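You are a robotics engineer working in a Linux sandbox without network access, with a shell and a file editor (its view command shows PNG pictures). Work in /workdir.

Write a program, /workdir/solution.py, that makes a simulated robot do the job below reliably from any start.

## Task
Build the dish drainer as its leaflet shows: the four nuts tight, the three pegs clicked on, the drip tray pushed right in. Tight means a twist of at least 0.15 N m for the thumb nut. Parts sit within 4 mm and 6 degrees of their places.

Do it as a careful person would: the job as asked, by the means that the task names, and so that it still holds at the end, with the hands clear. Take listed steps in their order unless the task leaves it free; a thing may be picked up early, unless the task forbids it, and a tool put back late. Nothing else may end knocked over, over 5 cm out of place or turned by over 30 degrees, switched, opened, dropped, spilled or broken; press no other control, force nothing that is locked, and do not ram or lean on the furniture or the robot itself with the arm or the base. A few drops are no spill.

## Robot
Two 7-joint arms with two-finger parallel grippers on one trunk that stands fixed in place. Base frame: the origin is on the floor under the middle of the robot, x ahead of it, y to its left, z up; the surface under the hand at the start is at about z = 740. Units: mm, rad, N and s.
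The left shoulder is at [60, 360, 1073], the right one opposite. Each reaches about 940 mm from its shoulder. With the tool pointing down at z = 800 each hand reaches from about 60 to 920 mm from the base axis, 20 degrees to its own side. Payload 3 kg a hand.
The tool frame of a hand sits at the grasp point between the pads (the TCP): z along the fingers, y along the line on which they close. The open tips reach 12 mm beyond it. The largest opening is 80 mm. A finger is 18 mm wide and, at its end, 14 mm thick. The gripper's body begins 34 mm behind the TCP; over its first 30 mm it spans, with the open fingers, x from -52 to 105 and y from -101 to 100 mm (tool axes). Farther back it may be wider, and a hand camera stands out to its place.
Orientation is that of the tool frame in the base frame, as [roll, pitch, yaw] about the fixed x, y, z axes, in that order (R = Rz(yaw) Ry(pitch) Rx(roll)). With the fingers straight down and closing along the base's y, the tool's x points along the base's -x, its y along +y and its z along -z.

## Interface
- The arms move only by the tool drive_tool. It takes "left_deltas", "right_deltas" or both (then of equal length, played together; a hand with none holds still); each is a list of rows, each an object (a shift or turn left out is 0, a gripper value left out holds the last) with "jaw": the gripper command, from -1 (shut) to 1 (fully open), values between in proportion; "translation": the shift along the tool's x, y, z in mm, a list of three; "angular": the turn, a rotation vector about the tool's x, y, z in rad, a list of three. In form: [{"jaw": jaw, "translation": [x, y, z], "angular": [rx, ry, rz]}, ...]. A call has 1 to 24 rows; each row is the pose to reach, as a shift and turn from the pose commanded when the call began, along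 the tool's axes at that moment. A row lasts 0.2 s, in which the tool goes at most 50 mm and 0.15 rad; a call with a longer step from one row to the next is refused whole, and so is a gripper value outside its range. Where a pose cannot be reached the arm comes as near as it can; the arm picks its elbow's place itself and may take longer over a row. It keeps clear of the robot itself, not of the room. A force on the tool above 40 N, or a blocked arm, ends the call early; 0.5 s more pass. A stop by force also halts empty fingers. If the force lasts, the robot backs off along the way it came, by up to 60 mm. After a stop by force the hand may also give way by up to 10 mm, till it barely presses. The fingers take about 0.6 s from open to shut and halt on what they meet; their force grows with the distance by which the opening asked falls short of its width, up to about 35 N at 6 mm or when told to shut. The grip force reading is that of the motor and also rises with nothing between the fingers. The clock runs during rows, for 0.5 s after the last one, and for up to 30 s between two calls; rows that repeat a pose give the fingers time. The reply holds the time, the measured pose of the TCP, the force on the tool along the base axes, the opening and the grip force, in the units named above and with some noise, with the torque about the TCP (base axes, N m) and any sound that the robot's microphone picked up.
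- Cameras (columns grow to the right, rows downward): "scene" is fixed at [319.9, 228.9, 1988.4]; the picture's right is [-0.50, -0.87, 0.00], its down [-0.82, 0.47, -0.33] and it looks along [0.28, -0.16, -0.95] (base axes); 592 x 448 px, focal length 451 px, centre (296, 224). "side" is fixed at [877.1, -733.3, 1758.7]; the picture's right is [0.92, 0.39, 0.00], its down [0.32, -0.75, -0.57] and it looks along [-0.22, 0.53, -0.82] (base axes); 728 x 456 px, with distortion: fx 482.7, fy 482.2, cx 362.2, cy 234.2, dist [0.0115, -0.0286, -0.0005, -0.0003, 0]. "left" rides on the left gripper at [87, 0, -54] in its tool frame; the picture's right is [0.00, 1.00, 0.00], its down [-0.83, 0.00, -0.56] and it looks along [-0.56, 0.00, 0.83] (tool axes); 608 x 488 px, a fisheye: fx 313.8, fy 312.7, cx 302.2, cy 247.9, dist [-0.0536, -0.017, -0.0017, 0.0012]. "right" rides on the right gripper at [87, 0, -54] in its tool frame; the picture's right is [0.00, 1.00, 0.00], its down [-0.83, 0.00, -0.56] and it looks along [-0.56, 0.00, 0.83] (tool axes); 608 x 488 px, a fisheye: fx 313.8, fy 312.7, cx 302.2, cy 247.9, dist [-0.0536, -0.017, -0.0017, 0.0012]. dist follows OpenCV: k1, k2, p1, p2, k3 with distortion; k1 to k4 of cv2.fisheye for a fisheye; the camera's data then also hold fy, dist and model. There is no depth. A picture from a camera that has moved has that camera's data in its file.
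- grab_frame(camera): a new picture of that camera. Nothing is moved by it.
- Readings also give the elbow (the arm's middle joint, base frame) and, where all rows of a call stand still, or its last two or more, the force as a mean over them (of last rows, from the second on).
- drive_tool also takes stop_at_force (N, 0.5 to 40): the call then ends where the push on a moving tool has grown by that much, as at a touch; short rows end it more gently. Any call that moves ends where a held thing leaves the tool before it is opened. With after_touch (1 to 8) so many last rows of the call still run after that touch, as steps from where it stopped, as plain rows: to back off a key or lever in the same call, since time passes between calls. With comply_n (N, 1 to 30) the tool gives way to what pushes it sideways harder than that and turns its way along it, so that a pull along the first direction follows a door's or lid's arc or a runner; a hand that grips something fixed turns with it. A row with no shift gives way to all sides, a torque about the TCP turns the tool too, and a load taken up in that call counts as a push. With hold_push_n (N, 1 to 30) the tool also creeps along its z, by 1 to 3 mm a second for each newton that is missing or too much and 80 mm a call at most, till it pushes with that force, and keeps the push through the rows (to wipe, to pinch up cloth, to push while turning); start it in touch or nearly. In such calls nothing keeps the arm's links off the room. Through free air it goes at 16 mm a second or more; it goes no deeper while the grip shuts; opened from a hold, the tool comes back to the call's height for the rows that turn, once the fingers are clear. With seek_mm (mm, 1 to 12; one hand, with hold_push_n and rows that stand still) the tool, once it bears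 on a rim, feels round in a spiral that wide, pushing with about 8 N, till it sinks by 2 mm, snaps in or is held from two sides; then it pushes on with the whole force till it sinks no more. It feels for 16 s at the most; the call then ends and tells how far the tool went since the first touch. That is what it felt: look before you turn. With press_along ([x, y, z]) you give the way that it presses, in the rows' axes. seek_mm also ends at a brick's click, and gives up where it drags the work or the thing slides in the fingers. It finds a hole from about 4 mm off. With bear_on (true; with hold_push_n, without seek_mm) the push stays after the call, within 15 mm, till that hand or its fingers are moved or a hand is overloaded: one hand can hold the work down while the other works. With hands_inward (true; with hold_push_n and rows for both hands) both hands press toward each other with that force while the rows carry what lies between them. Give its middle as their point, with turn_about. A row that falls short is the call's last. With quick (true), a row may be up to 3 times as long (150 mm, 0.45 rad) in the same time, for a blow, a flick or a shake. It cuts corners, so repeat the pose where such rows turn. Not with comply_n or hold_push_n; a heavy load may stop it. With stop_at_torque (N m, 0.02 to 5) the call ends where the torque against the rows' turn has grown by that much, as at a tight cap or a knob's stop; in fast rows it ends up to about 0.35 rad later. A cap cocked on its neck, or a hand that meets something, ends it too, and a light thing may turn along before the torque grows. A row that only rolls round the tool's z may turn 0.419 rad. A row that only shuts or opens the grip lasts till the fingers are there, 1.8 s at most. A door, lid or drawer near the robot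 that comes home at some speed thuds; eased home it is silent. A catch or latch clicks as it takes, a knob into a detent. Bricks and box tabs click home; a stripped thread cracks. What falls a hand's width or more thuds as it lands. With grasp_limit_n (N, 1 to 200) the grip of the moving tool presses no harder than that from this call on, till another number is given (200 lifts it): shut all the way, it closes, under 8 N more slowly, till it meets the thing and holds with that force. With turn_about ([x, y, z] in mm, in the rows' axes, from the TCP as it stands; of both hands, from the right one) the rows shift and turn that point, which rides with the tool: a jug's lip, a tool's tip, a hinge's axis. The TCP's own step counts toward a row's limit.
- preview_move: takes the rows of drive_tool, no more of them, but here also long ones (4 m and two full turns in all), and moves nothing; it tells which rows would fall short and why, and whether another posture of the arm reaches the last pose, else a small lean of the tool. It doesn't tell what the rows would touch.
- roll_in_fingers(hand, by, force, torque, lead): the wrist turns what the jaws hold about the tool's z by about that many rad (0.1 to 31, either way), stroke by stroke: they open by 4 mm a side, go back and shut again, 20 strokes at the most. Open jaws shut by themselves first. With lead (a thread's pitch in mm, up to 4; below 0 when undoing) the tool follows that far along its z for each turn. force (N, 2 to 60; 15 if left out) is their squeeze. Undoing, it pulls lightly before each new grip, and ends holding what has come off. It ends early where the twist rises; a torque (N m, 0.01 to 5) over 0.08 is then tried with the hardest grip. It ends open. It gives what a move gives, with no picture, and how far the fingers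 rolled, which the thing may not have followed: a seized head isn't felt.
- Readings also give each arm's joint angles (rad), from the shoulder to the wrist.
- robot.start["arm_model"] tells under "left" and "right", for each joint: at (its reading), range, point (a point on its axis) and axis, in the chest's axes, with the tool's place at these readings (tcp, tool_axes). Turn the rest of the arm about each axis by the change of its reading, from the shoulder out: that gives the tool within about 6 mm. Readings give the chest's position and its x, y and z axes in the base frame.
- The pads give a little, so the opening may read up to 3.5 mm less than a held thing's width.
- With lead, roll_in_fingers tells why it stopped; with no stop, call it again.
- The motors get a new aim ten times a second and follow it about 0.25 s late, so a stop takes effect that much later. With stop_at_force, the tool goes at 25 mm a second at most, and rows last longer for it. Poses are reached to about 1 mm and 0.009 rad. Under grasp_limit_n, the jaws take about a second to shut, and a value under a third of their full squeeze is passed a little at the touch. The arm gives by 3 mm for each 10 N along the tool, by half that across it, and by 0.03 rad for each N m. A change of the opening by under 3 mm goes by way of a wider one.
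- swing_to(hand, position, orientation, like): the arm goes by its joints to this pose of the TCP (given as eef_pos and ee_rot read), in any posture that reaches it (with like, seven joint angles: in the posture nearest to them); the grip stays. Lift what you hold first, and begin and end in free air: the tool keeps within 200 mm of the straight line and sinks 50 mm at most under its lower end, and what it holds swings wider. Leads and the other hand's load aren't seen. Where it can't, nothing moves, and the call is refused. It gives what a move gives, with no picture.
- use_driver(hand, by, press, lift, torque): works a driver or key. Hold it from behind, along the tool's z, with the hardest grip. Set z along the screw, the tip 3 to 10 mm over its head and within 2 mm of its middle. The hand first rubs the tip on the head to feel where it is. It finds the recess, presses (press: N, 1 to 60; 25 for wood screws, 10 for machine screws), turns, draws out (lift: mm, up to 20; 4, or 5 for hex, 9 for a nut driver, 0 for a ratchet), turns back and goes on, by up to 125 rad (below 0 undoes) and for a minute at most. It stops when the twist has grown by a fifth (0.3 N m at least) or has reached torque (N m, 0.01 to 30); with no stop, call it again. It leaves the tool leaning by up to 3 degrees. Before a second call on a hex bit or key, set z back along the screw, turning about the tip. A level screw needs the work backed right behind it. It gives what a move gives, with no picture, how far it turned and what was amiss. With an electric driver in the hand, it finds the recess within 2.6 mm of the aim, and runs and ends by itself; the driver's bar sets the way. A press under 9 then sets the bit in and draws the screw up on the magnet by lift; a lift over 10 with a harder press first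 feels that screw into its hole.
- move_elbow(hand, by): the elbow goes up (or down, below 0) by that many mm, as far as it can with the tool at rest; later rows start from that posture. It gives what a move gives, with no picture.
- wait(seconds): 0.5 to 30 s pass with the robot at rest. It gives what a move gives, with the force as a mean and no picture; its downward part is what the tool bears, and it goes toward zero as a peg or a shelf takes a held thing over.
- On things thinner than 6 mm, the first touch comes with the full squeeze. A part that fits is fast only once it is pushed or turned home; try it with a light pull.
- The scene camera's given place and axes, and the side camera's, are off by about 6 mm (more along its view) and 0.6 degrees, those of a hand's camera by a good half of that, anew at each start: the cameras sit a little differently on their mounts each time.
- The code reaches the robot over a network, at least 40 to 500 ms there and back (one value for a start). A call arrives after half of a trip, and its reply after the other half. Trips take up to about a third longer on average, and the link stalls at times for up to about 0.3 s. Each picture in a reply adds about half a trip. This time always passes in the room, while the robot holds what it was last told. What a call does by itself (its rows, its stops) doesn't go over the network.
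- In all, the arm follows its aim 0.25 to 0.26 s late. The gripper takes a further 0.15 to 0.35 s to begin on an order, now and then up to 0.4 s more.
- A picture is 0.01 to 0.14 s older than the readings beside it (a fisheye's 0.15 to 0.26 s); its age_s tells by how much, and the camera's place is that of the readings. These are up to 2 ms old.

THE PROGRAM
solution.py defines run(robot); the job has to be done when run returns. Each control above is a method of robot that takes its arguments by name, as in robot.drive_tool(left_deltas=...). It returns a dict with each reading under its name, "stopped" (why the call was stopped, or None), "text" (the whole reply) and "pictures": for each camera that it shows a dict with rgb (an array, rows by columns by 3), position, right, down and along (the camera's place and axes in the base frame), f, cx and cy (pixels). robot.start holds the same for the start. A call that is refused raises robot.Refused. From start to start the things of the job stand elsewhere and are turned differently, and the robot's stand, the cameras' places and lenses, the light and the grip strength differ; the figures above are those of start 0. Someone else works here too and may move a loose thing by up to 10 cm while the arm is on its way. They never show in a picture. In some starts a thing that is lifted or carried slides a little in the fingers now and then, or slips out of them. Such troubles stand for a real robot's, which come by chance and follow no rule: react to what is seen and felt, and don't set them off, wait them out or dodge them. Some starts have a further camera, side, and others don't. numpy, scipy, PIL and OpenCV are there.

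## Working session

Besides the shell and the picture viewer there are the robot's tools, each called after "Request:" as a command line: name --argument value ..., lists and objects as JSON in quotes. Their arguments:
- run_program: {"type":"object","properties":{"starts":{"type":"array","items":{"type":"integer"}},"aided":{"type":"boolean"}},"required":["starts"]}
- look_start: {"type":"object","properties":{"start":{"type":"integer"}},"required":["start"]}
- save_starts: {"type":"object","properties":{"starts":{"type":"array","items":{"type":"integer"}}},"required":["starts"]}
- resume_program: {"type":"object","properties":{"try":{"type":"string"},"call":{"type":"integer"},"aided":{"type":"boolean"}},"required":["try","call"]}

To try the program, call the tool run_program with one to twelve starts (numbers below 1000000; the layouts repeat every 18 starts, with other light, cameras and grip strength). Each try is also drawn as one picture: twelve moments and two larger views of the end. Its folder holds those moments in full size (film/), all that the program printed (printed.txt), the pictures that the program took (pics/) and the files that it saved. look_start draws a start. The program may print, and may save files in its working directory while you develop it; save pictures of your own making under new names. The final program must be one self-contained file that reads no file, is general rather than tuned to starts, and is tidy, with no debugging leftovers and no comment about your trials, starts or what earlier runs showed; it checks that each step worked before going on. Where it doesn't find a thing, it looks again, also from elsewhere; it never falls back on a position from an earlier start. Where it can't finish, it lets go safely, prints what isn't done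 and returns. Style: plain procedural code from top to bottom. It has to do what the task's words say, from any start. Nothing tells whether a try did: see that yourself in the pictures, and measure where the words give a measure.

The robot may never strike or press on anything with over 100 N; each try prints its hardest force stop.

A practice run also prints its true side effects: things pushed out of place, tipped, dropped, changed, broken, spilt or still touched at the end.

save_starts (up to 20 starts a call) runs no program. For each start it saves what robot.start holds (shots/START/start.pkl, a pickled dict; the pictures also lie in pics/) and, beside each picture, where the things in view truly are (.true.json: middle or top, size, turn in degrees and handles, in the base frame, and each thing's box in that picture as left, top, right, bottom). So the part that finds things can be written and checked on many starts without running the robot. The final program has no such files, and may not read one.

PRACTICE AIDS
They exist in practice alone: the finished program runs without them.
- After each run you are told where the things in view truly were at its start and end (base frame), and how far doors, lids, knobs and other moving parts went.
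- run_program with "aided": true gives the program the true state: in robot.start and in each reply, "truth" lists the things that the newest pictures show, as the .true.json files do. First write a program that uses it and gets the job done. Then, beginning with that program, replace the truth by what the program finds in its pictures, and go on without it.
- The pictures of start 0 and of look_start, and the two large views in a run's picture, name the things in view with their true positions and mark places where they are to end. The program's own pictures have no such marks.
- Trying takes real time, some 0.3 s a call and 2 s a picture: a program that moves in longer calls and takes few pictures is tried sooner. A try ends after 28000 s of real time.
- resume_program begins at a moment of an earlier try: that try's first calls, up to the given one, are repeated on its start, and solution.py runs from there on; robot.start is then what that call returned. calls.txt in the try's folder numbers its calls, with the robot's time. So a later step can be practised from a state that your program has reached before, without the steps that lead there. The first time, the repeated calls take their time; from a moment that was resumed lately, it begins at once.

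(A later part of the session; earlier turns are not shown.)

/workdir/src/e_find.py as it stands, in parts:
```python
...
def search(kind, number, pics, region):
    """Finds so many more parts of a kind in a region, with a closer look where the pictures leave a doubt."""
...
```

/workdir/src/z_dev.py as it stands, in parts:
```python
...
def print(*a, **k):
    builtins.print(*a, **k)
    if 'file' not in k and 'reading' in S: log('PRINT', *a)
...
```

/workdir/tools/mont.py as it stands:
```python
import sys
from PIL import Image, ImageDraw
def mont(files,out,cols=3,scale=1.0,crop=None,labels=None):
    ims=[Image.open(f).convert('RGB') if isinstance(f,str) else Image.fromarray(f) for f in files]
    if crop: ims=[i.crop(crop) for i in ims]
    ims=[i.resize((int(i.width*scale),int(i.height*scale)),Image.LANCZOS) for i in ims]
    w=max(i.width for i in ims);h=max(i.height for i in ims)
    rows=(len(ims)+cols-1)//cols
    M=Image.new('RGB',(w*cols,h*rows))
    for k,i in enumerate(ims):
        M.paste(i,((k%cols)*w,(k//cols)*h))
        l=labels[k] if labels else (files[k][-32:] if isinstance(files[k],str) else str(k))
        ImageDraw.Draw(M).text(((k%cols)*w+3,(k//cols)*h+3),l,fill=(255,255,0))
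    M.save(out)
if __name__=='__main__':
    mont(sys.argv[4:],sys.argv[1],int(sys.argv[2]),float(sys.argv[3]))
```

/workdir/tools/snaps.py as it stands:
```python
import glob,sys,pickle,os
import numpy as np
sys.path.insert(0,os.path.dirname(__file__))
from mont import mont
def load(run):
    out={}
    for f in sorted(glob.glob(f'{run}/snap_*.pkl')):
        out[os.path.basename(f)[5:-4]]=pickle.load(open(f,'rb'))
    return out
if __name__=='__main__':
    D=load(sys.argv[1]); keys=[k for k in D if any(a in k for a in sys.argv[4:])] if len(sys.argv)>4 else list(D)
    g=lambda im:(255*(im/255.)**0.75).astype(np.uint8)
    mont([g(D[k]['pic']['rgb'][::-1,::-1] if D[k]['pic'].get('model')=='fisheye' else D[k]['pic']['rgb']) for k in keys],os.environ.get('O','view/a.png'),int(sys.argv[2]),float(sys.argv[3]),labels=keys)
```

```bash
cd /workdir; cat src/z_dev.py tools/dev.py tools/hook_drop.py tools/sub.py; cat tools/fake.py | head -150
```

```text
import pickle, time, sys, traceback
np.set_printoptions(suppress=True, linewidth=200, precision=2)
L, R = 'left', 'right'
ORIGIN = {'drainer frame': (-28.5, 0, -36), 'drainer drip tray': (0, 16, -12), 'upper basket': (0, 8.5, -26.3), 'drainer cutlery cup': (0, 0, -50),
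          'square post': (0, 0, -83.5), 'thumb nut': (0, 0, -9.4), 'glass peg': (0, 0, -31)}
KIND = {'drainer frame': 'frame', 'drainer drip tray': 'tray', 'upper basket': 'basket', 'drainer cutlery cup': 'cup', 'square post': 'post', 'thumb nut': 'nut', 'glass peg': 'peg'}
def truth(name, T=None):
    out = []
    for t in T or S['robot'].start['truth']:
        if name in t['name'] and t['name'] in ORIGIN:
            P = shift(*t['centre']) @ turn(z=t['yaw']) @ shift(*ORIGIN[t['name']]); P[2, 3] = t['foot_top_z'][0]; out.append(P)
    return out
def pp(T): return '%s y%.1f t%s' % (spot(T).round(1), heading(T), np.degrees(np.arcsin(np.clip(T[:2, 2], -1, 1))).round(1))
def now(): return '%6.1f #%d' % (S['reading']['time_s'], S.get('calls', 0))
import builtins
def log(*a):
    if 'fake' in sys.argv[0] or '/tmp/' in sys.argv[0]: return builtins.print(now(), '  ' * S.get('depth', 0), *a)
    with open('dev.log', 'a') as f: builtins.print(now(), '  ' * S.get('depth', 0), *a, file=f)
def print(*a, **k):
    builtins.print(*a, **k)
    if 'file' not in k and 'reading' in S: log('PRINT', *a)
def true_near(thing):
    c = middle(thing); T = [t for t in S.get('truth', []) if KIND.get(t['name']) == thing['kind']]
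    if not T: return ''
    t = min(T, key=lambda t: np.linalg.norm(t['centre'] - c)); o = -np.array(ORIGIN[t['name']])
    return 'ERR %s y%.0f tilt %s' % ((apply(thing['pose'], o) - t['centre']).round(1), wrap(heading(thing['pose']) - t['yaw'], 360 / SYMMETRY[thing['kind']]), t['tilt'])
def wrapped(name, before=None, after=None, nest=False):
    f = globals()[name]
    def g(*a, **k):
        if before: before(*a, **k)
        S['depth'] = S.get('depth', 0) + nest
        try: r = f(*a, **k)
        finally: S['depth'] = S.get('depth', 0) - nest
        if after: after(r, *a, **k)
        return r
    globals()[name] = g
def _called(r, name, **k):
    t = S['reading']['text']; h = S['hand']
    rd = S['reading']; rows = k.get(h + '_deltas', [])
    with open('calls.log', 'a') as f:
        print(now(), sys._getframe(3).f_code.co_name, '<'.join(fr.name for fr in traceback.extract_stack()[-5:-13:-1] if fr.name not in ('g', 'follow', 'drive', 'persist', 'build', 'run')), name, h[0], len(rows), rows and np.round(rows[-1].get('translation', 0), 1), {a: b for a, b in k.items() if 'deltas' not in a},
              'STOP ' + r[:90] if r else '', spot(tool(h)), 'F', force(h), 'M', rd[h + '_moment'], 'w', opening(h), 'q', np.round(rd[h + '_joint angles'], 2), 'e', np.round(rd[h + '_elbow']), file=f)
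    extra = [l for l in t.split('\n') if l and not l.startswith(('stops so far', 'stopped', 'left_', 'right_', 'chest', 'time', 'truth', 'the right tool went', 'the left tool went', 'left joints', 'right joints'))]
    if (r and not any(w in r for w in ('force on the tool changed', 'torque grew'))) or extra: log('!', name, (r or '')[:230], extra, spot(tool(h)), force(h))
def _count(*a, **k): S['calls'] = S.get('calls', 0) + 1
wrapped('call', _count, _called)
def picture(hand):
    _count(); r = S['robot'].grab_frame(camera=hand); S['truth'] = r.get('truth', [])
    pic = prepared(hand, r['pictures'][hand], opening(hand))
    with open('shot_%04d.pkl' % S['calls'], 'wb') as f:
        pickle.dump({'pic': {k: v for k, v in r['pictures'][hand].items() if k != 'rgb'}, 'png': cv2.imencode('.png', pic['rgb'])[1], 'hand': hand, 'truth': S['truth'],
                     'read': {k: v for k, v in S['reading'].items() if k not in ('pictures', 'truth')},
                     'S': {k: S.get(k) for k in ('camera', 'mount', 'things', 'load', 'frame', 'table', 'calibrated', 'neutral', 'hand')}}, f)
    return pic
def checkpoint(step, *a):
    log('==', step.__name__, *a); S['step'] = step.__name__, a, len(mounted('peg'))
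    with open('state_%04d.pkl' % S.get('calls', 0), 'wb') as f:
        pickle.dump({k: v for k, v in S.items() if k not in ('robot', 'reading', 'clouds', 'truth')}, f)
wrapped('persist', checkpoint)
wrapped('calibrate', None, lambda r, pics: log('calibrated', pp(S['frame']['pose']), {h: (m * [1, 1, 1, 1e3, 1e3, 1e3]).round(1) for h, m in S['mount'].items()}))
wrapped('search', None, lambda r, kind, *a: log('found', kind, [pp(t['pose']) for t in r]))
wrapped('choose_site', None, lambda r: log('site', pp(r[0]), [t['kind'] for t in r[1]]))
wrapped('locate', None, lambda r, t: log('located', t['kind'], pp(t['pose']), '%.2f' % agreement(r, t['kind'], t['pose']), true_near(t)))
wrapped('find_again', lambda t: log('FIND AGAIN', t['kind']))
wrapped('locate_drainer', lambda: log('LOCATE DRAINER'))
wrapped('set_aside', lambda t: log('set aside', t['kind']), nest=True)
wrapped('recover', lambda: log('RECOVER'), nest=True)
def _closed(r, t, way):
    G = way['style']['grip']; log('closed', way['hand'], t['kind'], 'cost %.1f' % way['cost'], 'pitch %.0f' % (180 - lean(G)), 'w', opening(way['hand']), 'path', way['path'])
wrapped('close_on', None, _closed)
def _regard0(*a, **k): S['g0'] = S['load']['grip']
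wrapped('regard', _regard0, lambda r, *a, **k: log('regard', spot(inv(S['load']['grip']) @ S['g0']).round(1), 'r%s' % np.degrees(rotvec(inv(S['load']['grip']) @ S['g0'])).round(1), '%.2f' % agreement(r, S['load']['kind'], S['load']['pose']), true_near(S['load'])))
def _follow0(pics): S['f0'] = S['frame']['pose']
wrapped('follow_drainer', _follow0, lambda r, pics: log('drainer', pp(inv(S['f0']) @ S['frame']['pose']) if r else 'NOT SEEN', len(pics)))
wrapped('lower', None, lambda r, goal, *a: log('lowered', pp(inv(goal) @ S['load']['pose']), force(S['hand']), bool(S['reading']['stopped'])))
wrapped('click_on', None, lambda r, goal: log('clicked', r, pp(inv(goal) @ S['load']['pose']), force(S['hand'])))
wrapped('push_tray', None, lambda r: log('pushed', r, S['hand'], pp(inv(S['frame']['pose']) @ mounted('tray')[0]['pose'])))
wrapped('seen_on_seat', None, lambda r, t: log('on seat', t['kind'], 'NOT SEEN' if r is None else pp(r), true_near(t)))
def _rolled(r, hand, angle, down=0, regrip=False, **k):
    j = S['reading'][hand + '_joint angles'][6]
    if not regrip: S['turned'] = S.get('turned', 0) + abs(j - S['j0'])
    if r: log('roll stopped', '%.1f' % S['turned'], spot(tool(hand)), force(hand), S['reading'][hand + '_moment'])
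wrapped('roll', lambda hand, *a, **k: S.update(j0=S['reading'][hand + '_joint angles'][6]), _rolled)
wrapped('make_tight', None, lambda r, hand: log('tight', r, 'turned %.1f' % S.pop('turned', 0), 'twist %.2f' % twist(hand), spot(tool(hand)), force(hand)))
def _call_text(name, **k):
    try: return _call(name, **k)
    except Trouble:
        log('TEXT', repr(S['reading']['text'])[:900]); raise
_call, call = call, _call_text
import sys,pickle,types,time,glob,os
sys.path.insert(0,'/workdir'); sys.path.insert(0,'/workdir/tools')
from solution import *
import solution
from builtins import print
from snaps import load
from mont import mont
START0=pickle.load(open('/workdir/shots/0/start.pkl','rb'))
S.update(tried=[],mount={L:np.zeros(6),R:np.zeros(6)},calibrated=True,clouds={},table=740.0,things=[],load=None,hand=R,robot=types.SimpleNamespace(start=START0),reading=START0)
def pics_of(run,*names):
    D=load(run); out=[]
    for k,d in D.items():
        if not names or any(n in k for n in names):
            if 'mount' in d: S['mount']=dict(d['mount'])
            h=d['pic']['hand']; S['camera']={h:inv(tool(h,d['read']))@camera_pose(d['pic'])}; p=prepared(h,d['pic'],d['read'][h+'_gripper_width']); p['name']=k; out.append(p)
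    return out
REL={}
def shot(run,n,state=True):
    """picture number n (call number) of a run; restores the state of that moment"""
    d=pickle.load(open(f'/workdir/runs/{run}/shot_{n:04d}.pkl','rb'))
    if state: S.update(d['S']); S['reading']=d['read']; S['truth']=d['truth']
    if 'camera' not in d['S']: S['camera']={d['hand']:inv(tool(d['hand'],d['read']))@camera_pose(d['pic'])}
    p=prepared(d['hand'],dict(d['pic'],rgb=cv2.imdecode(d['png'],1)),d['read'][d['hand']+'_gripper_width']); p['name']=f'{run} {n}'; p['truth']=d['truth']
    return p
def shots(run,a=0,b=9999): return [n for n in sorted(int(f[-8:-4]) for f in glob.glob(f'/workdir/runs/{run}/shot_*.pkl')) if a<=n<=b]
def restore(run,n):
    k=max(int(f[-8:-4]) for f in glob.glob(f'/workdir/runs/{run}/state_*.pkl') if int(f[-8:-4])<=n)
    S.update(pickle.load(open(f'/workdir/runs/{run}/state_{k:04d}.pkl','rb')))
def draw(pic,items,size=None,zoom=2,reach=2.5):
    im=cv2.resize((255*(pic['rgb']/255.)**0.75).astype(np.uint8),None,fx=zoom,fy=zoom,interpolation=cv2.INTER_CUBIC); allp=[]
    for kind,T in items:
        if kind=='holder': continue
        m=matches(pic,kind,T,reach)
        for px,o,f in zip(m['pixel'],m['offset'],m['found']):
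            c=(0,255,0) if f and abs(o)<1.3 else (255,0,0)
            x,y=np.round((px+.5)*zoom-.5).astype(int); im[max(y,0):y+1+(zoom>2),max(x,0):x+1+(zoom>2)]=c
        allp.append(m['pixel'])
    if size:
        P=np.vstack(allp+[np.zeros((0,2))]); c=(P.min(0)+P.max(0))/2*zoom if len(P) else np.array([300,240])*zoom
        x=int(np.clip(c[0]-size/2,0,im.shape[1]-size)); y=int(np.clip(c[1]-size/2,0,im.shape[0]-size)); im=im[y:y+size,x:x+size]
    return np.ascontiguousarray(im[::-1,::-1])
STARTS=(0,1,2,4,5,7,9,10,11,13,15,16)
def true_of(run):
    T=pickle.load(open(run+'/truth.pkl','rb'))
    return [{'kind':KIND[n],'pose':P} for n in KIND for P in truth(n,T)]
def calibrated(s,*names):
    S['calibrated']=True
    run=f'runs/020_start{s}'; pics=pics_of(run,*names); S['mount']=dict(pickle.load(open('tools/mounts.pkl','rb'))[s][0])
    return pics,true_of(run)


DROPS = {(677, 50): {'nut': (-60, 20), 'peg': (40, -30)}, (579, -3): {'cup': (30, 10), 'post': (-60, -150)}, (686, -27): {'nut': (85, -52), 'peg': (-90, 50)},
         (600, -6): {'cup': (-70, -20), 'post': (90, 45), 'nut': (8, 5)}, (730, -44): {'peg': (0, 0), 'nut': (-100, -55)}}
_fetch = fetch
def fetch(kind, seats):
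    way = _fetch(kind, seats)
    if 'drops' not in S:
        c = [t['centre'] for t in S['robot'].start['truth'] if 'frame' in t['name']][0]
        S['drops'] = next((dict(v) for k, v in DROPS.items() if np.hypot(c[0] - k[0], c[1] - k[1]) < 5), {})
    if kind in S['drops'] and (kind == 'cup' or len(mounted(kind)) == 1):
        x, y = S['drops'].pop(kind)
        load, hand, base = S['load'], S['hand'], base_of(kind)
        z = FLOORS[base['kind']] if abs(y) < 80 else 0
        goals = np.array([base['pose'] @ shift(x, y, z) @ s for s in spins(kind)])
        goal = goals[effort(hand, raised(goals, 5) @ load['grip'], load['style']['wide'], others(load)).argmin()]
        travel(hand, raised(goal, 60) @ load['grip'])
        move(hand, raised(goal, -4 if kind == 'post' else 4) @ load['grip'], stride=4, rest=2, stop_at_force=2)
        log('TEST DROP', kind, pp(goal), pp(load['pose']))
        release()
        move(hand, raised(aim(hand), min(60, CEILING - tool(hand)[2, 3])))
        load.update(pose=shift(-60, 70, 100) @ load['pose'], lost=True)
        raise Trouble('TEST the %s slipped' % kind)
    return way
def sub(p,*pairs):
    s=open(p).read()
    for a,b in pairs:
        assert s.count(a)==1,(p,s.count(a),a)
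        s=s.replace(a,b)
    open(p,'w').write(s)
"""kinematic dry run of the planner"""
from dev import *
import solution as sol
class Fake:
    class Refused(Exception): pass
    def __init__(s):
        s.start=dict(START0); s.r={k:v for k,v in START0.items() if k!='pictures'}; s.T={h:tool(h,START0) for h in SIDE}; s.total=0; s.narrow=0
    def drive_tool(s,**k):
        h=L if 'left_deltas' in k else R; rows=k[h+'_deltas']; r=s.r=dict(s.r); assert 1<=len(rows)<=24
        pt,pa=np.zeros(3),np.zeros(3)
        for row in rows:
            t,a=np.array(row.get('translation',[0,0,0])),np.array(row.get('angular',[0,0,0]))
            d=(Rotation.from_rotvec(pa).inv()*Rotation.from_rotvec(a)).magnitude()
            assert np.linalg.norm(t-pt)<=50 and d<=(0.419 if not a[:2].any() else 0.15),(t-pt,d)
            pt,pa=t,a
            if 'jaw' in row: r[h+'_gripper_width']=max((row['jaw']+1)*40,s.narrow if row['jaw']==-1 else 0)
        s.T[h]=s.T[h]@placed(turn(*np.degrees(a)),t); q,play=postures(h,[s.T[h]])
        if play[0]<0.0: print('   PLAY',h,pp(s.T[h]),play,q)
        r[h+'_eef_pos']=spot(s.T[h]).tolist(); r[h+'_ee_rot']=Rotation.from_matrix(s.T[h][:3,:3]).as_euler('xyz').tolist(); r[h+'_joint angles']=q[0].tolist()
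        r[h+'_elbow']=forward(h,q)[1][0,3].tolist(); r['time_s']+=len(rows)*0.2+0.9; r['stopped']=None; r['text']='heard: snap' if k.get('stop_at_force')==13 else ''
        if k.get('stop_at_force')==3: r['stopped']='force on the tool changed'
        r[h+'_moment']=[0,0,0.3]
        if 'stop_at_torque' in k:
            s.total+=a[2]
            if s.total>38: s.total=0; r['stopped']='torque grew'
        return r
def dry(st):
    pics,things=calibrated(st,'survey','calib'); rob=Fake()
    S.update(robot=rob,reading=rob.r,things=things,frame=things[0],load=None,hand=L,lowest=740,floors=np.zeros(GRID.shape[:2]),aim={h:tool(h,START0) for h in SIDE},calls=0)
    map_table(pics)
    S['things']+=[{'kind':'holder','pose':t['pose']} for t in loose('post')]
    for t in loose('nut','peg'): t['pose']=shift(*spot(t['pose']))
    for k,T in pickle.load(open('tools/fine.pkl','rb'))[st]: things[k]['pose']=T
    sol.survey=lambda:None
    sol.persist(place_frame); fast=os.environ.get('ONLY')
    sol.place_frame=lambda:None
    build()
LYING={'nut':40,'peg':100}
sol.picture=lambda h:{'tool':tool(h)}; sol.unhidden=lambda p,t:p; sol.agreement=lambda *a,**k:1.0; _fit=sol.fit; sol.fit=lambda pics,kind,T,*a,**k:_fit(pics,kind,T,*a,**k) if 'board' in kind else T
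sol.pose_near=lambda pics,kind,T,*a:(T,1.0)
sol.views=lambda *a,**k:[None]
_c=sol.close_on
def co(t,way): S['robot'].narrow=way['style']['narrow']; _c(t,way)
sol.close_on=co
_l=sol.lower
def lo(goal,entry,limit=4): _l(goal,entry-4,limit)
os.chdir('/workdir')
sol.persist=lambda step,*a: (log('==',step.__name__,*a),step(*a))[1] if not S.get('retry') else None
def persist(step,*a):
    log('==',step.__name__,*a); S['tried']=[]
    for k in range(3):
        try: return step(*a)
        except Trouble as e: print('SETBACK',e); sol.recover()
    raise Trouble
sol.persist=persist
_s=sol.seen_on_seat
def ss(t):
    if t['kind']!='tray': t['pose']=base_of(t['kind'])['pose']@SEATS[t['kind']][t['seat']]@shift(z=5*(t['kind']=='nut' and 'tight' not in t))
    return _s(t)
sol.seen_on_seat=ss
if __name__=='__main__':
    for st in map(int,sys.argv[1:]):
        t0=time.time(); print('######',st)
        try: dry(st)
        except Trouble: print('FAILED',st)
        print('###### cpu',time.time()-t0,'sim',S['reading']['time_s'])
```

```bash
cd /workdir; cut -c1-220 runs/029_start51/dev.log | sed -n 1,110p
```

```text
   0.0 #0  == survey
  98.5 #50  calibrated [616.9  80.8 740.1] y163.4 t[0. 0.] {'right': array([-2.9, -0. ,  5.5,  3.1,  6.1,  0.9]), 'left': array([-1.7, -6.3, -6.5,  5.5, -6.7,  3.7])}
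  98.5 #50  found basket ['[734.  431.7 747.9] y-91.7 t[ 0.  -0.2]']
  98.5 #50  found tray ['[500.4 438.6 748.7] y-91.7 t[-0.7  0.3]']
 121.8 #57  found cup ['[ 887.7 -305.6  744. ] y92.3 t[6.5 0.3]']
 239.8 #89  PRINT Setback: a post is nowhere to be seen.
 239.8 #89  RECOVER
 335.4 #137  calibrated [616.8  80.8 740.1] y163.4 t[0. 0.] {'right': array([-3.1,  0. ,  5.5,  3.3,  6.9,  0.7]), 'left': array([-1.3, -6.9, -6.4,  4.4, -7.6,  2.7])}
 335.4 #137  found basket ['[734.1 432.  747.5] y-91.6 t[ 0.  -0.1]']
 335.4 #137  found tray ['[499.9 438.3 749.3] y-91.6 t[-0.6 -0.1]']
 354.9 #142  found cup ['[ 887.2 -305.6  744.4] y92.3 t[7.2 0.4]']
 413.5 #161  found post ['[ 819.5 -335.3  748.2] y-0.7 t[0.2 0.3]', '[ 820.  -245.5  748.2] y0.0 t[-0.1  0.4]', '[ 739.6 -245.6  748.1] y-0.4 t[0.1 0.3]', '[ 740.1 -337.1  748.2] y0.4 t[-0.2  1. ]']
 413.5 #161  found peg ['[ 594.5 -238.4  748.1] y0.0 t[0. 0.]', '[ 572.4 -369.2  748.1] y0.0 t[0. 0.]', '[ 543.4 -265.3  748.1] y0.0 t[0. 0.]']
 413.5 #161  found nut ['[ 472.4 -411.2  748.1] y0.0 t[0. 0.]', '[ 424.5 -353.2  748.1] y0.0 t[0. 0.]', '[ 389.7 -297.5  740.1] y0.0 t[0. 0.]', '[ 449.5 -188.9  748.1] y0.0 t[0. 0.]']
 413.5 #161  == place_frame
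 413.5 #161  site [570.   42.  740.1] y-90.0 t[0. 0.] []
 452.4 #166  located frame [616.9  81.  740.3] y163.4 t[-0.1  0.1] 0.97 ERR [0.5 0.2 0.3] y0 tilt 0
 462.6 #171  closed right frame cost 0.1 pitch 12 w 3.7 path 0
 469.0 #173  regard [-0.1  1.8  0. ] r[6.7 0.2 0.1] 0.93 ERR [0.8 0.6 1.2] y0 tilt 7
 499.8 #185  located frame [569.8  42.2 740.2] y-90.3 t[-0.1  0. ] 0.97 ERR [ 0.6 -0.3  0.2] y-0 tilt 0
 499.8 #185  == fit_tray
 521.2 #195  located tray [500.4 438.1 748.3] y-91.7 t[ 0.2 -0. ] 0.99 ERR [ 0.5 -0.4  0.4] y0 tilt 0
 533.5 #201  closed left tray cost 0.0 pitch 0 w 2.5 path 0
 536.3 #203  regard [-0.1  0.2  0. ] r[ 1.2 -0.   0. ] 0.90 ERR [0.6 0.1 0.3] y0 tilt 2
 551.1 #209  lowered [-0.9  0.2  0.1] y0.2 t[-0.  -0.1] [-0.7 -0.7  0.3] True
 563.6 #216  located tray [370.6  44.3 738.9] y-90.0 t[ 0.1 -0.4] 0.91 ERR [ 1.6  0.2 -1.1] y0 tilt 0
 563.6 #216  drainer [-0.4  0.4  0. ] y-0.0 t[0. 0.] 2
 579.5 #225  closed left tray cost 0.0 pitch 0 w 2.6 path 0
 630.3 #247  pushed True right [ 0.  -0.1  0. ] y0.0 t[0. 0.]
 641.6 #253  drainer [ 0.1 -0.2  0. ] y0.0 t[0. 0.] 2
 641.6 #253  on seat tray [-2.6  2.   0. ] y0.7 t[0. 0.] ERR [2.  1.9 0.1] y0 tilt 0
 641.6 #253  == mount cup
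 655.6 #261  located cup [ 887.5 -304.8  744.6] y92.4 t[ 7.3 -0.6] 0.94 ERR [ 0.8 -0.3 -0.8] y0 tilt 8
 676.9 #269  closed right cup cost 4.2 pitch 19 w 56.4 path 0
 681.0 #271  regard [-0.2  0.1 -1.7] r[ 0.3  0.4 -0.4] 0.88 ERR [ 0.3  0.4 -0.1] y-0 tilt 8
 687.9 #274  regard [ 0.1 -0.  -0. ] r[-0.3  0.1  0. ] 0.67 ERR [0.5 0.6 0.3] y-0 tilt 0
 687.9 #274  drainer [-0.5  0.4  0. ] y-0.0 t[0. 0.] 1
 699.4 #279  lowered [0.  1.4 1. ] y0.1 t[ 0.3 -0.3] [ 0.2 -0.5 -1.4] True
 711.2 #286  drainer [ 0.1 -0.3  0. ] y-0.0 t[0. 0.] 2
 711.2 #286  on seat cup [0.1 0.3 0.8] y0.3 t[0. 0.] ERR [0.4 0.5 0.4] y-0 tilt 0
 711.2 #286  == mount post
 721.0 #292  located post [ 739.7 -244.6  748.1] y-6.4 t[-0.2  0.1] 0.71 ERR [0.4 0.5 0.6] y-6 tilt 0
 738.5 #300  closed right post cost 0.9 pitch 28 w 11.9 path 1
 742.2 #302  regard [ 0.9  0.1 -2. ] r[-0.7 -0.6  2.1] 0.96 ERR [ 1.  -0.5  2.2] y-2 tilt 0
 749.9 #307  regard [-0.   0.  -0.1] r[-0.1 -0.1 -0.2] 0.93 ERR [ 0.6 -0.4  2.1] y-2 tilt 1
 749.9 #307  drainer [ 0.8 -0.   0. ] y0.1 t[0. 0.] 1
 755.3 #310  lowered [ 0.8  0.2 40.5] y0.0 t[-0.2  0.3] [-0.5  0.1  0.3] True
 790.1 #319  drainer [-0.   0.4  0. ] y-0.2 t[0. 0.] 2
 790.1 #319  on seat post [ 0.2 -0.2  0.9] y179.2 t[0. 0.] ERR [0.1 0.2 1.5] y-0 tilt 0
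 790.1 #319  == mount post
 801.3 #325  located post [ 739.4 -334.8  748.1] y-5.4 t[0. 0.] 0.77 ERR [0.5 0.2 0.6] y-5 tilt 0
 815.8 #333  closed right post cost 0.1 pitch 0 w 11.6 path 2
 819.5 #335  regard [ 0.1  0.3 -0.7] r[ 0.3  0.7 -0. ] 0.96 ERR [0.7 0.4 0.2] y1 tilt 0
 826.3 #339  regard [-0.1  0.1  0.1] r[-0.  -0.7 -0.1] 0.95 ERR [-0.  -0.   0.4] y-0 tilt 1
 826.3 #339  drainer [ 0.2 -0.1  0. ] y-0.1 t[0. 0.] 1
 834.5 #342  lowered [0.8 0.2 0.8] y0.5 t[-0.2  0.1] [ 0.5 -0.6  1.3] True
 846.1 #349  drainer [-0.5  0.2 -0. ] y0.1 t[0. 0.] 2
 846.1 #349  on seat post [ 0.2 -0.7  0.7] y180.0 t[0. 0.] ERR [ 0.7 -0.1  1.3] y-1 tilt 0
 846.1 #349  == mount post
 857.8 #354  located post [ 818.7 -334.2  748.2] y-9.8 t[ 0.3 -0.2] 0.76 ERR [0.2 0.5 0.7] y-10 tilt 0
 873.4 #363  closed right post cost 1.5 pitch 0 w 11.7 path 1
 877.8 #365  regard [ 0.  -0.1 -0.1] r[ 3.7 -4.3 -0.2] 0.70 ERR [0.6 4.  0.6] y-1 tilt 4
 883.0 #366  ! drive_tool  ['heard: thud, thud, thud, thud'] [ 586.7 -104.  1029.9] [ 0.   0.7 -0.8]
 888.2 #370  regard [-0.   0.1 -0.1] r[ 0.4 -0.1  0.1] 0.35 ERR [27.7 -6.7 15.1] y-1 tilt 23
 888.2 #370  drainer [-0.7 -0.5 -0. ] y-0.0 t[0. 0.] 1
 899.8 #375  lowered [-0.8  0.4 -4.7] y0.0 t[-0.1  0.1] [ 0.18  0.33 -0.41] False
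 923.9 #386  drainer [-0.2  0.6  0. ] y-0.1 t[0. 0.] 2
 923.9 #386  on seat post NOT SEEN ERR [ 13.1 -42.9 107.6] y17 tilt 90
 923.9 #386  PRINT Setback: the post does not sit in its place.
 923.9 #386  RECOVER
 932.9 #392  FIND AGAIN post
1212.8 #486  PRINT Setback: a post is nowhere to be seen.
1212.8 #486  RECOVER
1215.0 #487  FIND AGAIN post
1486.4 #572  PRINT Setback: a post is nowhere to be seen.
1486.4 #572  RECOVER
1486.4 #572  FIND AGAIN post
1636.6 #632  found post ['[ 670.1 -237.   748.9] y-3.9 t[ 6.8 -0.2]']
1676.4 #648  located post [ 669.7 -237.3  748.8] y-0.0 t[6.8 0.1] 0.69 ERR [ 0.6 -0.2 -2.3] y2 tilt 7
1695.6 #656  closed right post cost 0.7 pitch 0 w 11.7 path 1
1699.5 #658  regard [ 0.3  0.2 -2.9] r[-0.8 -6.6 -0.1] 0.80 ERR [-2.7 -0.   1.2] y0 tilt 4
1703.5 #659  TEXT "time_s: 1703.5\nleft_eef_pos: [428.8, 419.8, 1330.9]\nleft_ee_rot: [3.135, 0.004, -3.141]\nleft_wrist_force: [0.0, -1.2, 0.2]\nleft_moment: [-0.02, 0.01, -0.02]\nleft_gripper_width: 80.2\nleft_finger_f
1703.5 #659  PRINT Setback: the post slipped out of the fingers.
1703.5 #659  RECOVER
1703.5 #659  FIND AGAIN post
1703.5 #659  PRINT Setback: there is no free way for the right hand.
1703.5 #659  RECOVER
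1703.5 #659  FIND AGAIN post
1703.5 #659  PRINT Setback: there is no free way for the right hand.
1703.5 #659  PRINT Not done: basket, post, post, peg, peg, peg, nut, nut, nut, nut
1703.5 #659  RECOVER
```

```bash
cd /workdir; grep -h "located post" runs/02[5-9]*/dev.log | awk '{print $0}' | sed 's/.*located post//' | awk '{print}' | python3 -c "
import sys,re
import numpy as np
rows=[]
for l in sys.stdin:
    m=re.search(r'\] (\d\.\d\d) ERR \[(.*?)\] y(-?\d+)',l)
    if m: rows.append((float(m.group(1)),int(m.group(3)),*map(float,m.group(2).split())))
a=np.array(rows); print(len(a)); print(np.unique(a[:,1],return_counts=True)); print(np.percentile(a[:,0],[0,1,5,25,50])); print(a[np.abs(a[:,1])>=3])
"; grep -h "regard" runs/02[7-9]*/dev.log | head -3
```

```text
134
(array([-10.,  -8.,  -7.,  -6.,  -5.,  -4.,  -3.,  -2.,  -1.,   0.,   1.,
         2.,   3.,   4.]), array([ 1,  1,  1,  4,  6,  7, 11, 14, 33, 25, 21,  6,  2,  2]))
[0.69   0.69   0.77   0.8625 0.89  ]
[[  0.88  -3.    -0.3    0.7    0.6 ]
 [  0.88  -8.    -0.4    0.7    0.6 ]
 [  0.87  -4.    -0.2   -0.1    0.4 ]
 [  0.93   4.    -0.5   -0.1    0.5 ]
 [  0.91  -5.     0.4    0.1    1.1 ]
 [  0.92  -4.     0.4    0.1    1.1 ]
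 [  0.82  -3.     0.3    0.3    1.1 ]
 [  0.89  -3.     0.6    0.6    0.6 ]
 [  0.89  -4.     0.2    0.3    0.8 ]
 [  0.69  -7.     0.     0.7    0.5 ]
 [  0.77  -3.    -0.1    0.2    0.5 ]
 [  0.9   -3.     0.1    0.5    0.6 ]
 [  0.89  -5.     0.1    0.7    0.7 ]
 [  0.82  -5.    -0.    -0.6    0.8 ]
 [  0.83  -5.     0.5    0.3    0.8 ]
 [  0.86   3.     0.1   -0.     0.4 ]
 [  0.77  -3.    -0.2    0.2    1.1 ]
 [  0.93   3.     0.2    0.     1.1 ]
 [  0.8   -4.     0.3    0.2    0.1 ]
 [  0.77  -4.     0.1   -0.1    0.1 ]
 [  0.83  -6.     0.1    0.5    0.2 ]
 [  0.93   4.     0.3    0.4    0.1 ]
 [  0.92  -3.    -0.1    0.3   -1.1 ]
 [  0.93  -3.     0.5   -0.4    1.3 ]
 [  0.9   -3.     0.6   -0.3    1.3 ]
 [  0.91  -6.     0.2   -0.1    1.3 ]
 [  0.89  -3.    -0.    -0.     0.5 ]
 [  0.81  -4.    -0.1    0.2    0.5 ]
 [  0.9   -3.     0.2    0.1    1.2 ]
 [  0.88  -5.    -0.1    0.4    0.9 ]
 [  0.88  -6.    -0.1    0.6    0.9 ]
 [  0.85  -4.    -0.1    0.8    1.  ]
 [  0.71  -6.     0.4    0.5    0.6 ]
 [  0.77  -5.     0.5    0.2    0.6 ]
 [  0.76 -10.     0.2    0.5    0.7 ]]
 166.8 #59    regard [ 0.1 -0.3  0.1] r[ 0.  0. -0.] 0.89 ERR [-0.8 -0.4  0.3] y2 tilt 0
 213.6 #82  regard [ 0.3 -2.   0.9] r[-13.2   0.2  -0.1] 0.93 ERR [ 0.2 -0.9  0.4] y0 tilt 13
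 265.5 #104  regard [-0.3 -0.7 -0. ] r[-1.  -0.1  0.1] 0.90 ERR [ 0.5 -0.5  1.3] y-0 tilt 2
```

```bash
cd /workdir; export OMP_NUM_THREADS=1; cat > /tmp/t1.py <<'E'
import sys; sys.path.insert(0,'/workdir/tools')
from dev import *
import solution as sol
for f in sorted(glob.glob('shots/*/start.pkl'),key=lambda f:int(f.split('/')[1])):
    st=pickle.load(open(f,'rb'))
    T=st.get('truth')
    if not T:
        import json
        d=os.path.dirname(f); js=glob.glob(d+'/pics/*scene*.true.json'); T=json.load(open(js[0]))
        if isinstance(T,dict): T=T.get('things',T)
    P=[t for t in T if 'post' in t['name']]
    B=[t for t in T if 'board' in t['name']]
    print(f.split('/')[1],[(round(t['centre'][0]),round(t['centre'][1]),t['yaw']) for t in P],[(t['name'],t['yaw']) for t in B])
E
python3 /tmp/t1.py 2>&1 | cut -c1-260 | head -30
```

```text
0 [(839, -295, -90.0), (839, -385, -90.0), (919, -295, -90.0), (919, -385, -90.0)] [('parts board', -90.0)]
1 [(689, -245, -90.0), (689, -335, -90.0), (769, -245, -90.0), (769, -335, -90.0)] [('parts board', -90.0)]
2 [(839, -295, -90.0), (839, -385, -90.0), (919, -295, -90.0), (919, -385, -90.0)] [('parts board', -87.0)]
3 [(689, -295, -90.0), (689, -385, -90.0), (769, -295, -90.0), (769, -385, -90.0)] [('parts board', -90.0)]
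4 [(689, -295, -90.0), (689, -385, -90.0), (769, -295, -90.0), (769, -385, -90.0)] [('parts board', -92.0)]
5 [(627, -309, -91.0), (625, -399, -91.0), (707, -311, -91.0), (705, -401, -91.0)] [('parts board', -91.0)]
6 [(689, -245, -90.0), (689, -335, -90.0), (769, -245, -90.0), (769, -335, -90.0)] [('parts board', -95.0)]
7 [(639, -195, -90.0), (639, -285, -90.0), (719, -195, -90.0), (719, -285, -90.0)] [('parts board', -90.0)]
8 [(739, -295, -90.0), (739, -385, -90.0), (819, -295, -90.0), (819, -385, -90.0)] [('parts board', -90.0)]
9 [(643, -260, -88.0), (646, -349, -88.0), (723, -257, -88.0), (726, -347, -88.0)] [('parts board', -88.0)]
10 [(639, -195, -90.0), (639, -285, -90.0), (719, -195, -90.0), (719, -285, -90.0)] [('parts board', -90.0)]
11 [(689, -345, -90.0), (689, -435, -90.0), (769, -345, -90.0), (769, -435, -90.0)] [('parts board', -90.0)]
12 [(641, -340, -90.0), (640, -430, -90.0), (721, -340, -90.0), (720, -430, -90.0)] [('parts board', -90.0)]
13 [(639, -195, -90.0), (639, -285, -90.0), (719, -195, -90.0), (719, -285, -90.0)] [('parts board', -90.0)]
14 [(639, -295, -90.0), (639, -385, -90.0), (719, -295, -90.0), (719, -385, -90.0)] [('parts board', -90.0)]
15 [(739, -245, -90.0), (739, -335, -90.0), (819, -245, -90.0), (819, -335, -90.0)] [('parts board', -92.0)]
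16 [(689, -345, -90.0), (689, -435, -90.0), (769, -345, -90.0), (769, -435, -90.0)] [('parts board', -90.0)]
17 [(689, -245, -90.0), (689, -335, -90.0), (769, -245, -90.0), (769, -335, -90.0)] [('parts board', -93.0)]
```

```bash
cd /workdir; python3 - <<'E'
import re,glob
import numpy as np
st={}
for run in sorted(glob.glob('runs/02[6-9]_*')):
    try: dev=open(run+'/dev.log').read().split('\n'); calls=open(run+'/calls.log').read().split('\n')
    except: continue
    closed={int(re.search(r'#(\d+)',l).group(1)):l.split('closed')[1].split()[1] for l in dev if ' closed ' in l}
    C={int(re.search(r'#(\d+)',l).group(1)):l for l in calls if '#' in l}
    for n,k in closed.items():
        l=C.get(n+1,'')
        if 'stop_at_force\': 20' in l:
            F=np.array(re.search(r' F \[(.*?)\]',l).group(1).split(),float)
            F0=np.array(re.search(r' F \[(.*?)\]',C[n]).group(1).split(),float)
            st.setdefault(k,[]).append((F[2],F0[2],np.linalg.norm(F0[:2]),np.linalg.norm(F-F0),run[5:],n))
for k,v in st.items():
    a=np.array([x[:4] for x in v]); print(k,len(v),'Fz after',np.percentile(a[:,0],[0,2,50,98,100]).round(1),'Fz before',np.percentile(a[:,1],[0,2,50,98,100]).round(1),'side',np.percentile(a[:,2],[50,98,100]).round(1),'change',np.percentile(a[:,3],[50,90,98,100]).round(1))
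E
sed -n '/#36[0-6] /p' runs/029_start51/calls.log | cut -c1-330
```

```text
frame 33 Fz after [-10.1 -10.1  -9.3  -8.4  -8.1] Fz before [-0.2 -0.2  0.1  0.5  0.5] side [1.1 2.3 2.5] change [ 9.5 10.1 10.3 10.5]
tray 39 Fz after [-4.2 -3.6 -1.7 -0.   0.2] Fz before [-0.2 -0.1  0.3 23.3 23.3] side [0.2 3.  3.4] change [ 2.3 15.  25.  25.1]
cup 37 Fz after [-1.9 -1.5 -0.9  0.5  0.6] Fz before [-0.2 -0.1  0.1  1.5  1.8] side [0.2 0.4 0.5] change [1.2 2.1 2.5 2.7]
post 133 Fz after [-8.6 -1.9 -0.5  0.2  0.4] Fz before [-0.2 -0.2  0.   0.3  1.5] side [0.2 0.4 0.5] change [1.  1.6 2.5 8.7]
basket 31 Fz after [-6.1 -6.  -5.2 -3.9 -3.7] Fz before [-0.  -0.   0.2  0.6  0.6] side [0.3 0.7 0.7] change [5.4 6.4 6.7 6.7]
nut 134 Fz after [-1.1 -1.  -0.1  0.8  1. ] Fz before [-0.3 -0.3  0.   0.6  1.1] side [0.2 0.4 0.8] change [0.9 1.4 1.6 1.7]
peg 87 Fz after [-1.1 -0.9 -0.1  1.1  1.3] Fz before [-0.2 -0.2  0.   0.6  0.7] side [0.1 0.3 0.4] change [0.8 1.3 1.5 1.9]
 869.2 #360 drive move<settle<close_on<take<fetch<fetch drive_tool r 3 [-0.2  0.4 -0.2] {}  [ 820.1 -335.2  888. ] F [-0.02  0.01  0.15] M [0.01, 0.03, -0.01] w 36.1 q [-0.18  0.92  0.33  1.18 -0.29  1.1  -1.24] e [ 356. -387. 1202.]
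 870.5 #361 drive move<settle<close_on<take<fetch<fetch drive_tool r 3 [-0.2  0.4 -0.1] {}  [ 819.8 -335.1  889. ] F [ 0.35 -0.18 -0.08] M [-0.01, -0.02, -0.01] w 36.1 q [-0.18  0.92  0.33  1.18 -0.29  1.1  -1.24] e [ 357. -388. 1200.]
 871.7 #362 drive move<settle<close_on<take<fetch<fetch drive_tool r 3 [-0.2  0.2  0.6] {}  [ 818.7 -335.   888.1] F [ 0.15 -0.09  0.  ] M [0.0, -0.01, 0.01] w 36.1 q [-0.18  0.92  0.33  1.18 -0.29  1.1  -1.24] e [ 358. -387. 1204.]
 873.4 #363 drive grip<close_on<take<fetch<fetch<mount drive_tool r 3 [0. 0. 0.] {'grasp_limit_n': 200}  [ 818.9 -335.   888.2] F [ 0.25 -0.17  0.06] M [0.02, -0.09, 0.06] w 11.7 q [-0.18  0.92  0.33  1.19 -0.29  1.09 -1.25] e [ 358. -387. 1204.]
 877.8 #364 drive move<take<fetch<fetch<mount drive_tool r 10 [ -0.2   0.4 -67. ] {'stop_at_force': 20}  [ 820.2 -334.3  955.7] F [ 0.5 -1.3 -8.6] M [-0.26, -0.73, 0.35] w 12.2 q [-0.18  0.84  0.34  1.14 -0.27  1.2  -1.25] e [ 346. -384. 1228.]
 883.0 #366 drive travel<hover<mount<<module> drive_tool r 11 [-189.6  269.1  -72.8] {}  [ 586.7 -104.  1029.9] F [ 0.   0.7 -0.8] M [0.03, -0.02, -0.01] w 11.1 q [ 0.    0.18  0.46  1.97 -0.04  1.02 -0.26] e [ 188. -323. 1369.]
```

```bash
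cd /workdir; python3 - <<'E'
import re,glob
import numpy as np
reg={};low={}
for run in sorted(glob.glob('runs/02[6-9]_*')):
    try: dev=open(run+'/dev.log').read().split('\n')
    except: continue
    k=None
    for l in dev:
        if ' closed ' in l: k=l.split('closed')[1].split()[1]; pitch=l.split('pitch')[1].split()[0]
        m=re.search(r'regard .*?\] (\d\.\d\d)',l[l.find('regard'):]) if ' regard ' in l else None
        if m: reg.setdefault(k,[]).append((float(m.group(1)),run[5:],l.split()[1]))
        if ' lowered ' in l:
            z=float(re.search(r'lowered \[(.*?)\]',l).group(1).split()[2]); low.setdefault(k,[]).append((z,l.endswith('True'),run[5:],l.split()[1],pitch))
for k,v in reg.items():
    print(k,len(v),np.percentile([x[0] for x in v],[0,2,10,50]).round(2),sorted(v)[:6])
for k,v in low.items():
    print(k,len(v),'nostop',[x for x in v if not x[1]])
print(sorted((x[0],int(x[4])) for x in low['nut']))
E
```

```text
frame 33 [0.71 0.76 0.83 0.93] [(0.71, '029_start40', '#76'), (0.79, '029_start24', '#101'), (0.8, '028_start24', '#96'), (0.82, '029_start48', '#89'), (0.87, '026_start6', '#80'), (0.87, '029_start43', '#81')]
tray 39 [0.52 0.57 0.73 0.87] [(0.52, '026_start6', '#107'), (0.58, '026_start3', '#129'), (0.63, '026_start3', '#155'), (0.67, '028_start24', '#130'), (0.74, '028_start35', '#174'), (0.78, '026_start1', '#76')]
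cup 74 [0.62 0.64 0.69 0.88] [(0.62, '029_start37', '#208'), (0.64, '027_start27', '#47'), (0.64, '028_start26', '#165'), (0.67, '029_start48', '#199'), (0.67, '029_start51', '#274'), (0.68, '029_start40', '#221')]
post 299 [0.35 0.8  0.87 0.94] [(0.35, '029_start51', '#370'), (0.7, '029_start51', '#365'), (0.78, '028_start33', '#176'), (0.79, '026_start6', '#220'), (0.8, '027_start20', '#287'), (0.8, '028_start26', '#223')]
basket 104 [0.87 0.88 0.9  0.93] [(0.87, '029_start39', '#339'), (0.88, '027_start23', '#292'), (0.88, '028_start32', '#340'), (0.89, '027_start23', '#288'), (0.89, '028_start23', '#331'), (0.89, '028_start23', '#338')]
nut 288 [0.02 0.22 0.45 0.78] [(0.02, '029_start44', '#425'), (0.02, '029_start44', '#478'), (0.11, '029_start24', '#599'), (0.12, '026_start1', '#402'), (0.15, '029_start24', '#595'), (0.18, '029_start37', '#582')]
peg 175 [0.7  0.78 0.85 0.98] [(0.7, '028_start27', '#673'), (0.77, '029_start44', '#667'), (0.77, '029_start46', '#1035'), (0.78, '029_start36', '#838'), (0.78, '029_start40', '#814'), (0.79, '027_start22', '#620')]
tray 38 nostop [(-2.9, False, '026_start3', '#159', '18'), (-4.1, False, '028_start35', '#182', '18')]
cup 35 nostop []
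post 129 nostop [(-3.0, False, '027_start22', '#272', '0'), (-4.7, False, '029_start51', '#375', '0')]
basket 31 nostop []
nut 131 nostop []
peg 85 nostop []
[(-0.5, 0), (-0.5, 0), (-0.5, 0), (-0.4, 0), (-0.4, 0), (-0.3, 0), (-0.2, 0), (-0.1, 0), (-0.1, 0), (0.0, 0), (0.1, 0), (0.1, 0), (0.1, 0), (0.2, 0), (0.3, 0), (0.3, 0), (0.3, 0), (0.3, 0), (0.4, 0), (0.5, 0), (0.5, 0), (0.6, 0), (0.6, 0), (1.3, 0), (5.1, 0), (5.2, 0), (5.2, 0), (5.3, 0), (5.3, 0), (5.3, 65), (5.4, 0), (5.4, 0), (5.4, 0), (5.4, 0), (5.4, 12), (5.5, 0), (5.5, 0), (5.5, 22), (5.6, 0), (5.6, 0), (5.6, 0), (5.6, 52), (5.7, 0), (5.7, 0), (5.7, 0), (5.7, 12), (5.7, 22), (5.7, 32), (5.7, 65), (5.8, 0), (5.8, 0), (5.8, 0), (5.8, 0), (5.8, 0), (5.8, 0), (5.9, 0), (5.9, 0), (5.9, 0), (5.9, 0), (5.9, 0), (5.9, 0), (5.9, 0), (5.9, 12), (5.9, 32), (6.0, 0), (6.0, 32), (6.1, 0), (6.1, 0), (6.1, 0), (6.1, 0), (6.1, 22), (6.1, 32), (6.2, 0), (6.2, 0), (6.2, 0), (6.2, 22), (6.3, 0), (6.3, 0), (6.3, 0), (6.3, 22), (6.4, 0), (6.4, 0), (6.4, 0), (6.5, 0), (6.5, 0), (6.5, 0), (6.5, 0), (6.6, 0), (6.6, 0), (6.6, 0), (6.6, 22), (6.8, 0), (6.9, 30), (7.0, 0), (7.5, 30), (7.6, 0), (8.0, 0), (8.2, 65), (8.7, 0), (9.0, 0), (9.0, 32), (9.2, 22), (9.2, 32), (9.3, 0), (9.3, 0), (9.4, 0), (9.4, 0), (9.5, 0), (9.5, 12), (9.6, 0), (9.8, 0), (9.8, 0), (9.9, 0), (9.9, 0), (10.0, 0), (10.2, 0), (10.2, 32), (10.3, 0), (10.3, 32), (10.7, 0), (10.8, 90), (10.9, 0), (11.0, 0), (11.0, 0), (11.0, 12), (11.2, 0), (11.2, 0), (11.2, 12), (11.7, 0), (12.1, 0), (13.7, 0)]
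```

```bash
cd /workdir; grep -n "" runs/029_start41/dev.log | sed -n '/== fit_nut/,$p' | cut -c1-200 | head -120
```

```text
91: 937.3 #415  == fit_nut
92: 977.1 #434  located nut [ 291.7 -390.8  746.6] y165.4 t[-29.5   0.4] 0.66 ERR [ 0.1 -0.8  0.8] y7 tilt 27
93:1020.8 #449  located nut [ 304.5 -345.3  748.7] y0.0 t[0. 0.] 0.77 ERR [ 0.5 -0.3  1.1] y2 tilt 0
94:1055.7 #459  closed right nut cost 3.7 pitch 32 w 24.9 path 3
95:1058.8 #461  regard [-0.3  0.  -0.4] r[ 0.  -0.1  0. ] 0.98 ERR [0.3 0.3 0.8] y2 tilt 1
96:1067.5 #464  regard [-0.   0.1 -0.1] r[-0. -0.  0.] 0.35 ERR [0.2 0.1 1.2] y2 tilt 1
97:1067.5 #464  drainer NOT SEEN 1
98:1067.5 #464  LOCATE DRAINER
99:1079.2 #470  drainer [-0.  -0.1  0. ] y0.0 t[0. 0.] 2
100:1084.1 #472  regard [-0.   0.1 -0.1] r[-0. -0. -0.] 0.29 ERR [0.4 0.6 1.1] y2 tilt 0
101:1084.1 #472  drainer NOT SEEN 1
102:1093.7 #477  lowered [-0.7  0.4  9. ] y0.2 t[-0.1 -0.3] [-0.4  0.6 -0.1] True
103:1127.8 #486  drainer [-1.  -0.8  0. ] y-0.3 t[0. 0.] 2
104:1127.8 #486  on seat nut [ 0.  -1.4  4.5] y139.0 t[-0.2 -0.1] ERR [-0.3 -0.4 -0.3] y6 tilt 0
105:1147.3 #495  closed right nut cost 1.2 pitch 0 w 24.8 path 0
106:1216.6 #511  roll stopped 37.9 [ 481.4 -181.6  939.9] [2.6 1.9 0. ] [-0.01, 0.04, 0.0]
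107:1235.2 #524  tight True turned 38.5 twist 0.30 [ 481.4 -182.   939.8] [-1.5  0.  -0.8]
108:1240.2 #526  == fit_nut
109:1269.3 #539  located nut [ 285.  -390.5  761.6] y-6.9 t[23.9 -0.2] 0.59 ERR [ 1.8 -0.5 -1. ] y0 tilt 27
110:1297.4 #548  located nut [ 375.7 -468.7  748.7] y0.0 t[0. 0.] 0.94 ERR [ 0.7 -0.7  1.1] y2 tilt 0
111:1316.0 #555  closed right nut cost 2.7 pitch 0 w 25.0 path 0
112:1319.0 #557  regard [-0.1  0.1 -0.2] r[-0. -0. -0.] 1.00 ERR [-0.   0.   0.5] y2 tilt 0
113:1319.0 #557  PRINT Setback: there is no free way for the right hand.
114:1319.0 #557  RECOVER
115:1340.6 #561    lowered [-0.4  0.   0.1] y0.0 t[-0.2 -0.3] [-0.9  0.5 -0.3] True
116:1380.2 #579  located nut [ 291.6 -390.9  746.6] y162.1 t[-28.7   0.7] 0.66 ERR [ 1.1 -0.7  0.9] y4 tilt 27
117:1409.2 #589  closed right nut cost 4.6 pitch 65 w 24.9 path 1
118:1412.3 #591  regard [-2.   0.1  1.4] r[-0.1 -0.4 -0.1] 0.94 ERR [ 1.3 -0.3 -1.7] y5 tilt 27
119:1425.9 #596  regard [-0.  -0.  -0.1] r[ 0. -0. -0.] 0.76 ERR [ 0.2 -1.2 -1.9] y3 tilt 2
120:1425.9 #596  drainer NOT SEEN 1
121:1425.9 #596  LOCATE DRAINER
122:1437.3 #601  drainer [-0.1  1.4 -0. ] y-0.7 t[0. 0.] 2
123:1445.9 #604  regard [-0.  0. -0.] r[ 0.  0. -0.] 0.67 ERR [ 0.4 -0.6 -1.2] y3 tilt 2
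124:1445.9 #604  drainer NOT SEEN 1
125:1452.8 #607  lowered [-0.1  0.2  8.2] y0.1 t[0.2 0. ] [1.2 0.6 0.4] True
126:1469.3 #615  drainer [-0.4  0.1  0. ] y0.5 t[0. 0.] 2
127:1469.3 #615  on seat nut NOT SEEN ERR [ 1.  11.   2.4] y-0 tilt 58
128:1480.3 #620  closed right nut cost 0.6 pitch 0 w 28.3 path 0
129:1489.5 #622  ! drive_tool stopped in row 16 (right hand): the held thing left the tool; the commanded pose is now the measured one ['heard: thud'] [ 652.2 -183.3  949.2] [0.04 0.19 0.37]
130:1489.5 #622  roll stopped 0.6 [ 652.2 -183.3  949.2] [0.04 0.19 0.37] [-0.01, -0.01, 0.01]
131:1502.3 #625  ! drive_tool stopped in row 3 (right hand): the held thing left the tool; the commanded pose is now the measured one [] [ 651.9 -184.3  949.2] [-0.22  0.17  1.38]
132:1656.4 #654  PRINT Setback: the nut does not get tight.
133:1656.4 #654  RECOVER
134:1837.8 #690  PRINT Setback: the nut does not get tight.
135:1837.8 #690  RECOVER
136:2016.0 #724  PRINT Setback: the nut does not get tight.
137:2016.0 #724  RECOVER
138:2195.5 #765  PRINT Setback: the nut does not get tight.
139:2195.5 #765  RECOVER
140:2372.9 #802  PRINT Setback: the nut does not get tight.
141:2372.9 #802  PRINT Not done: peg, peg, peg, nut, nut
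142:2372.9 #802  RECOVER
```

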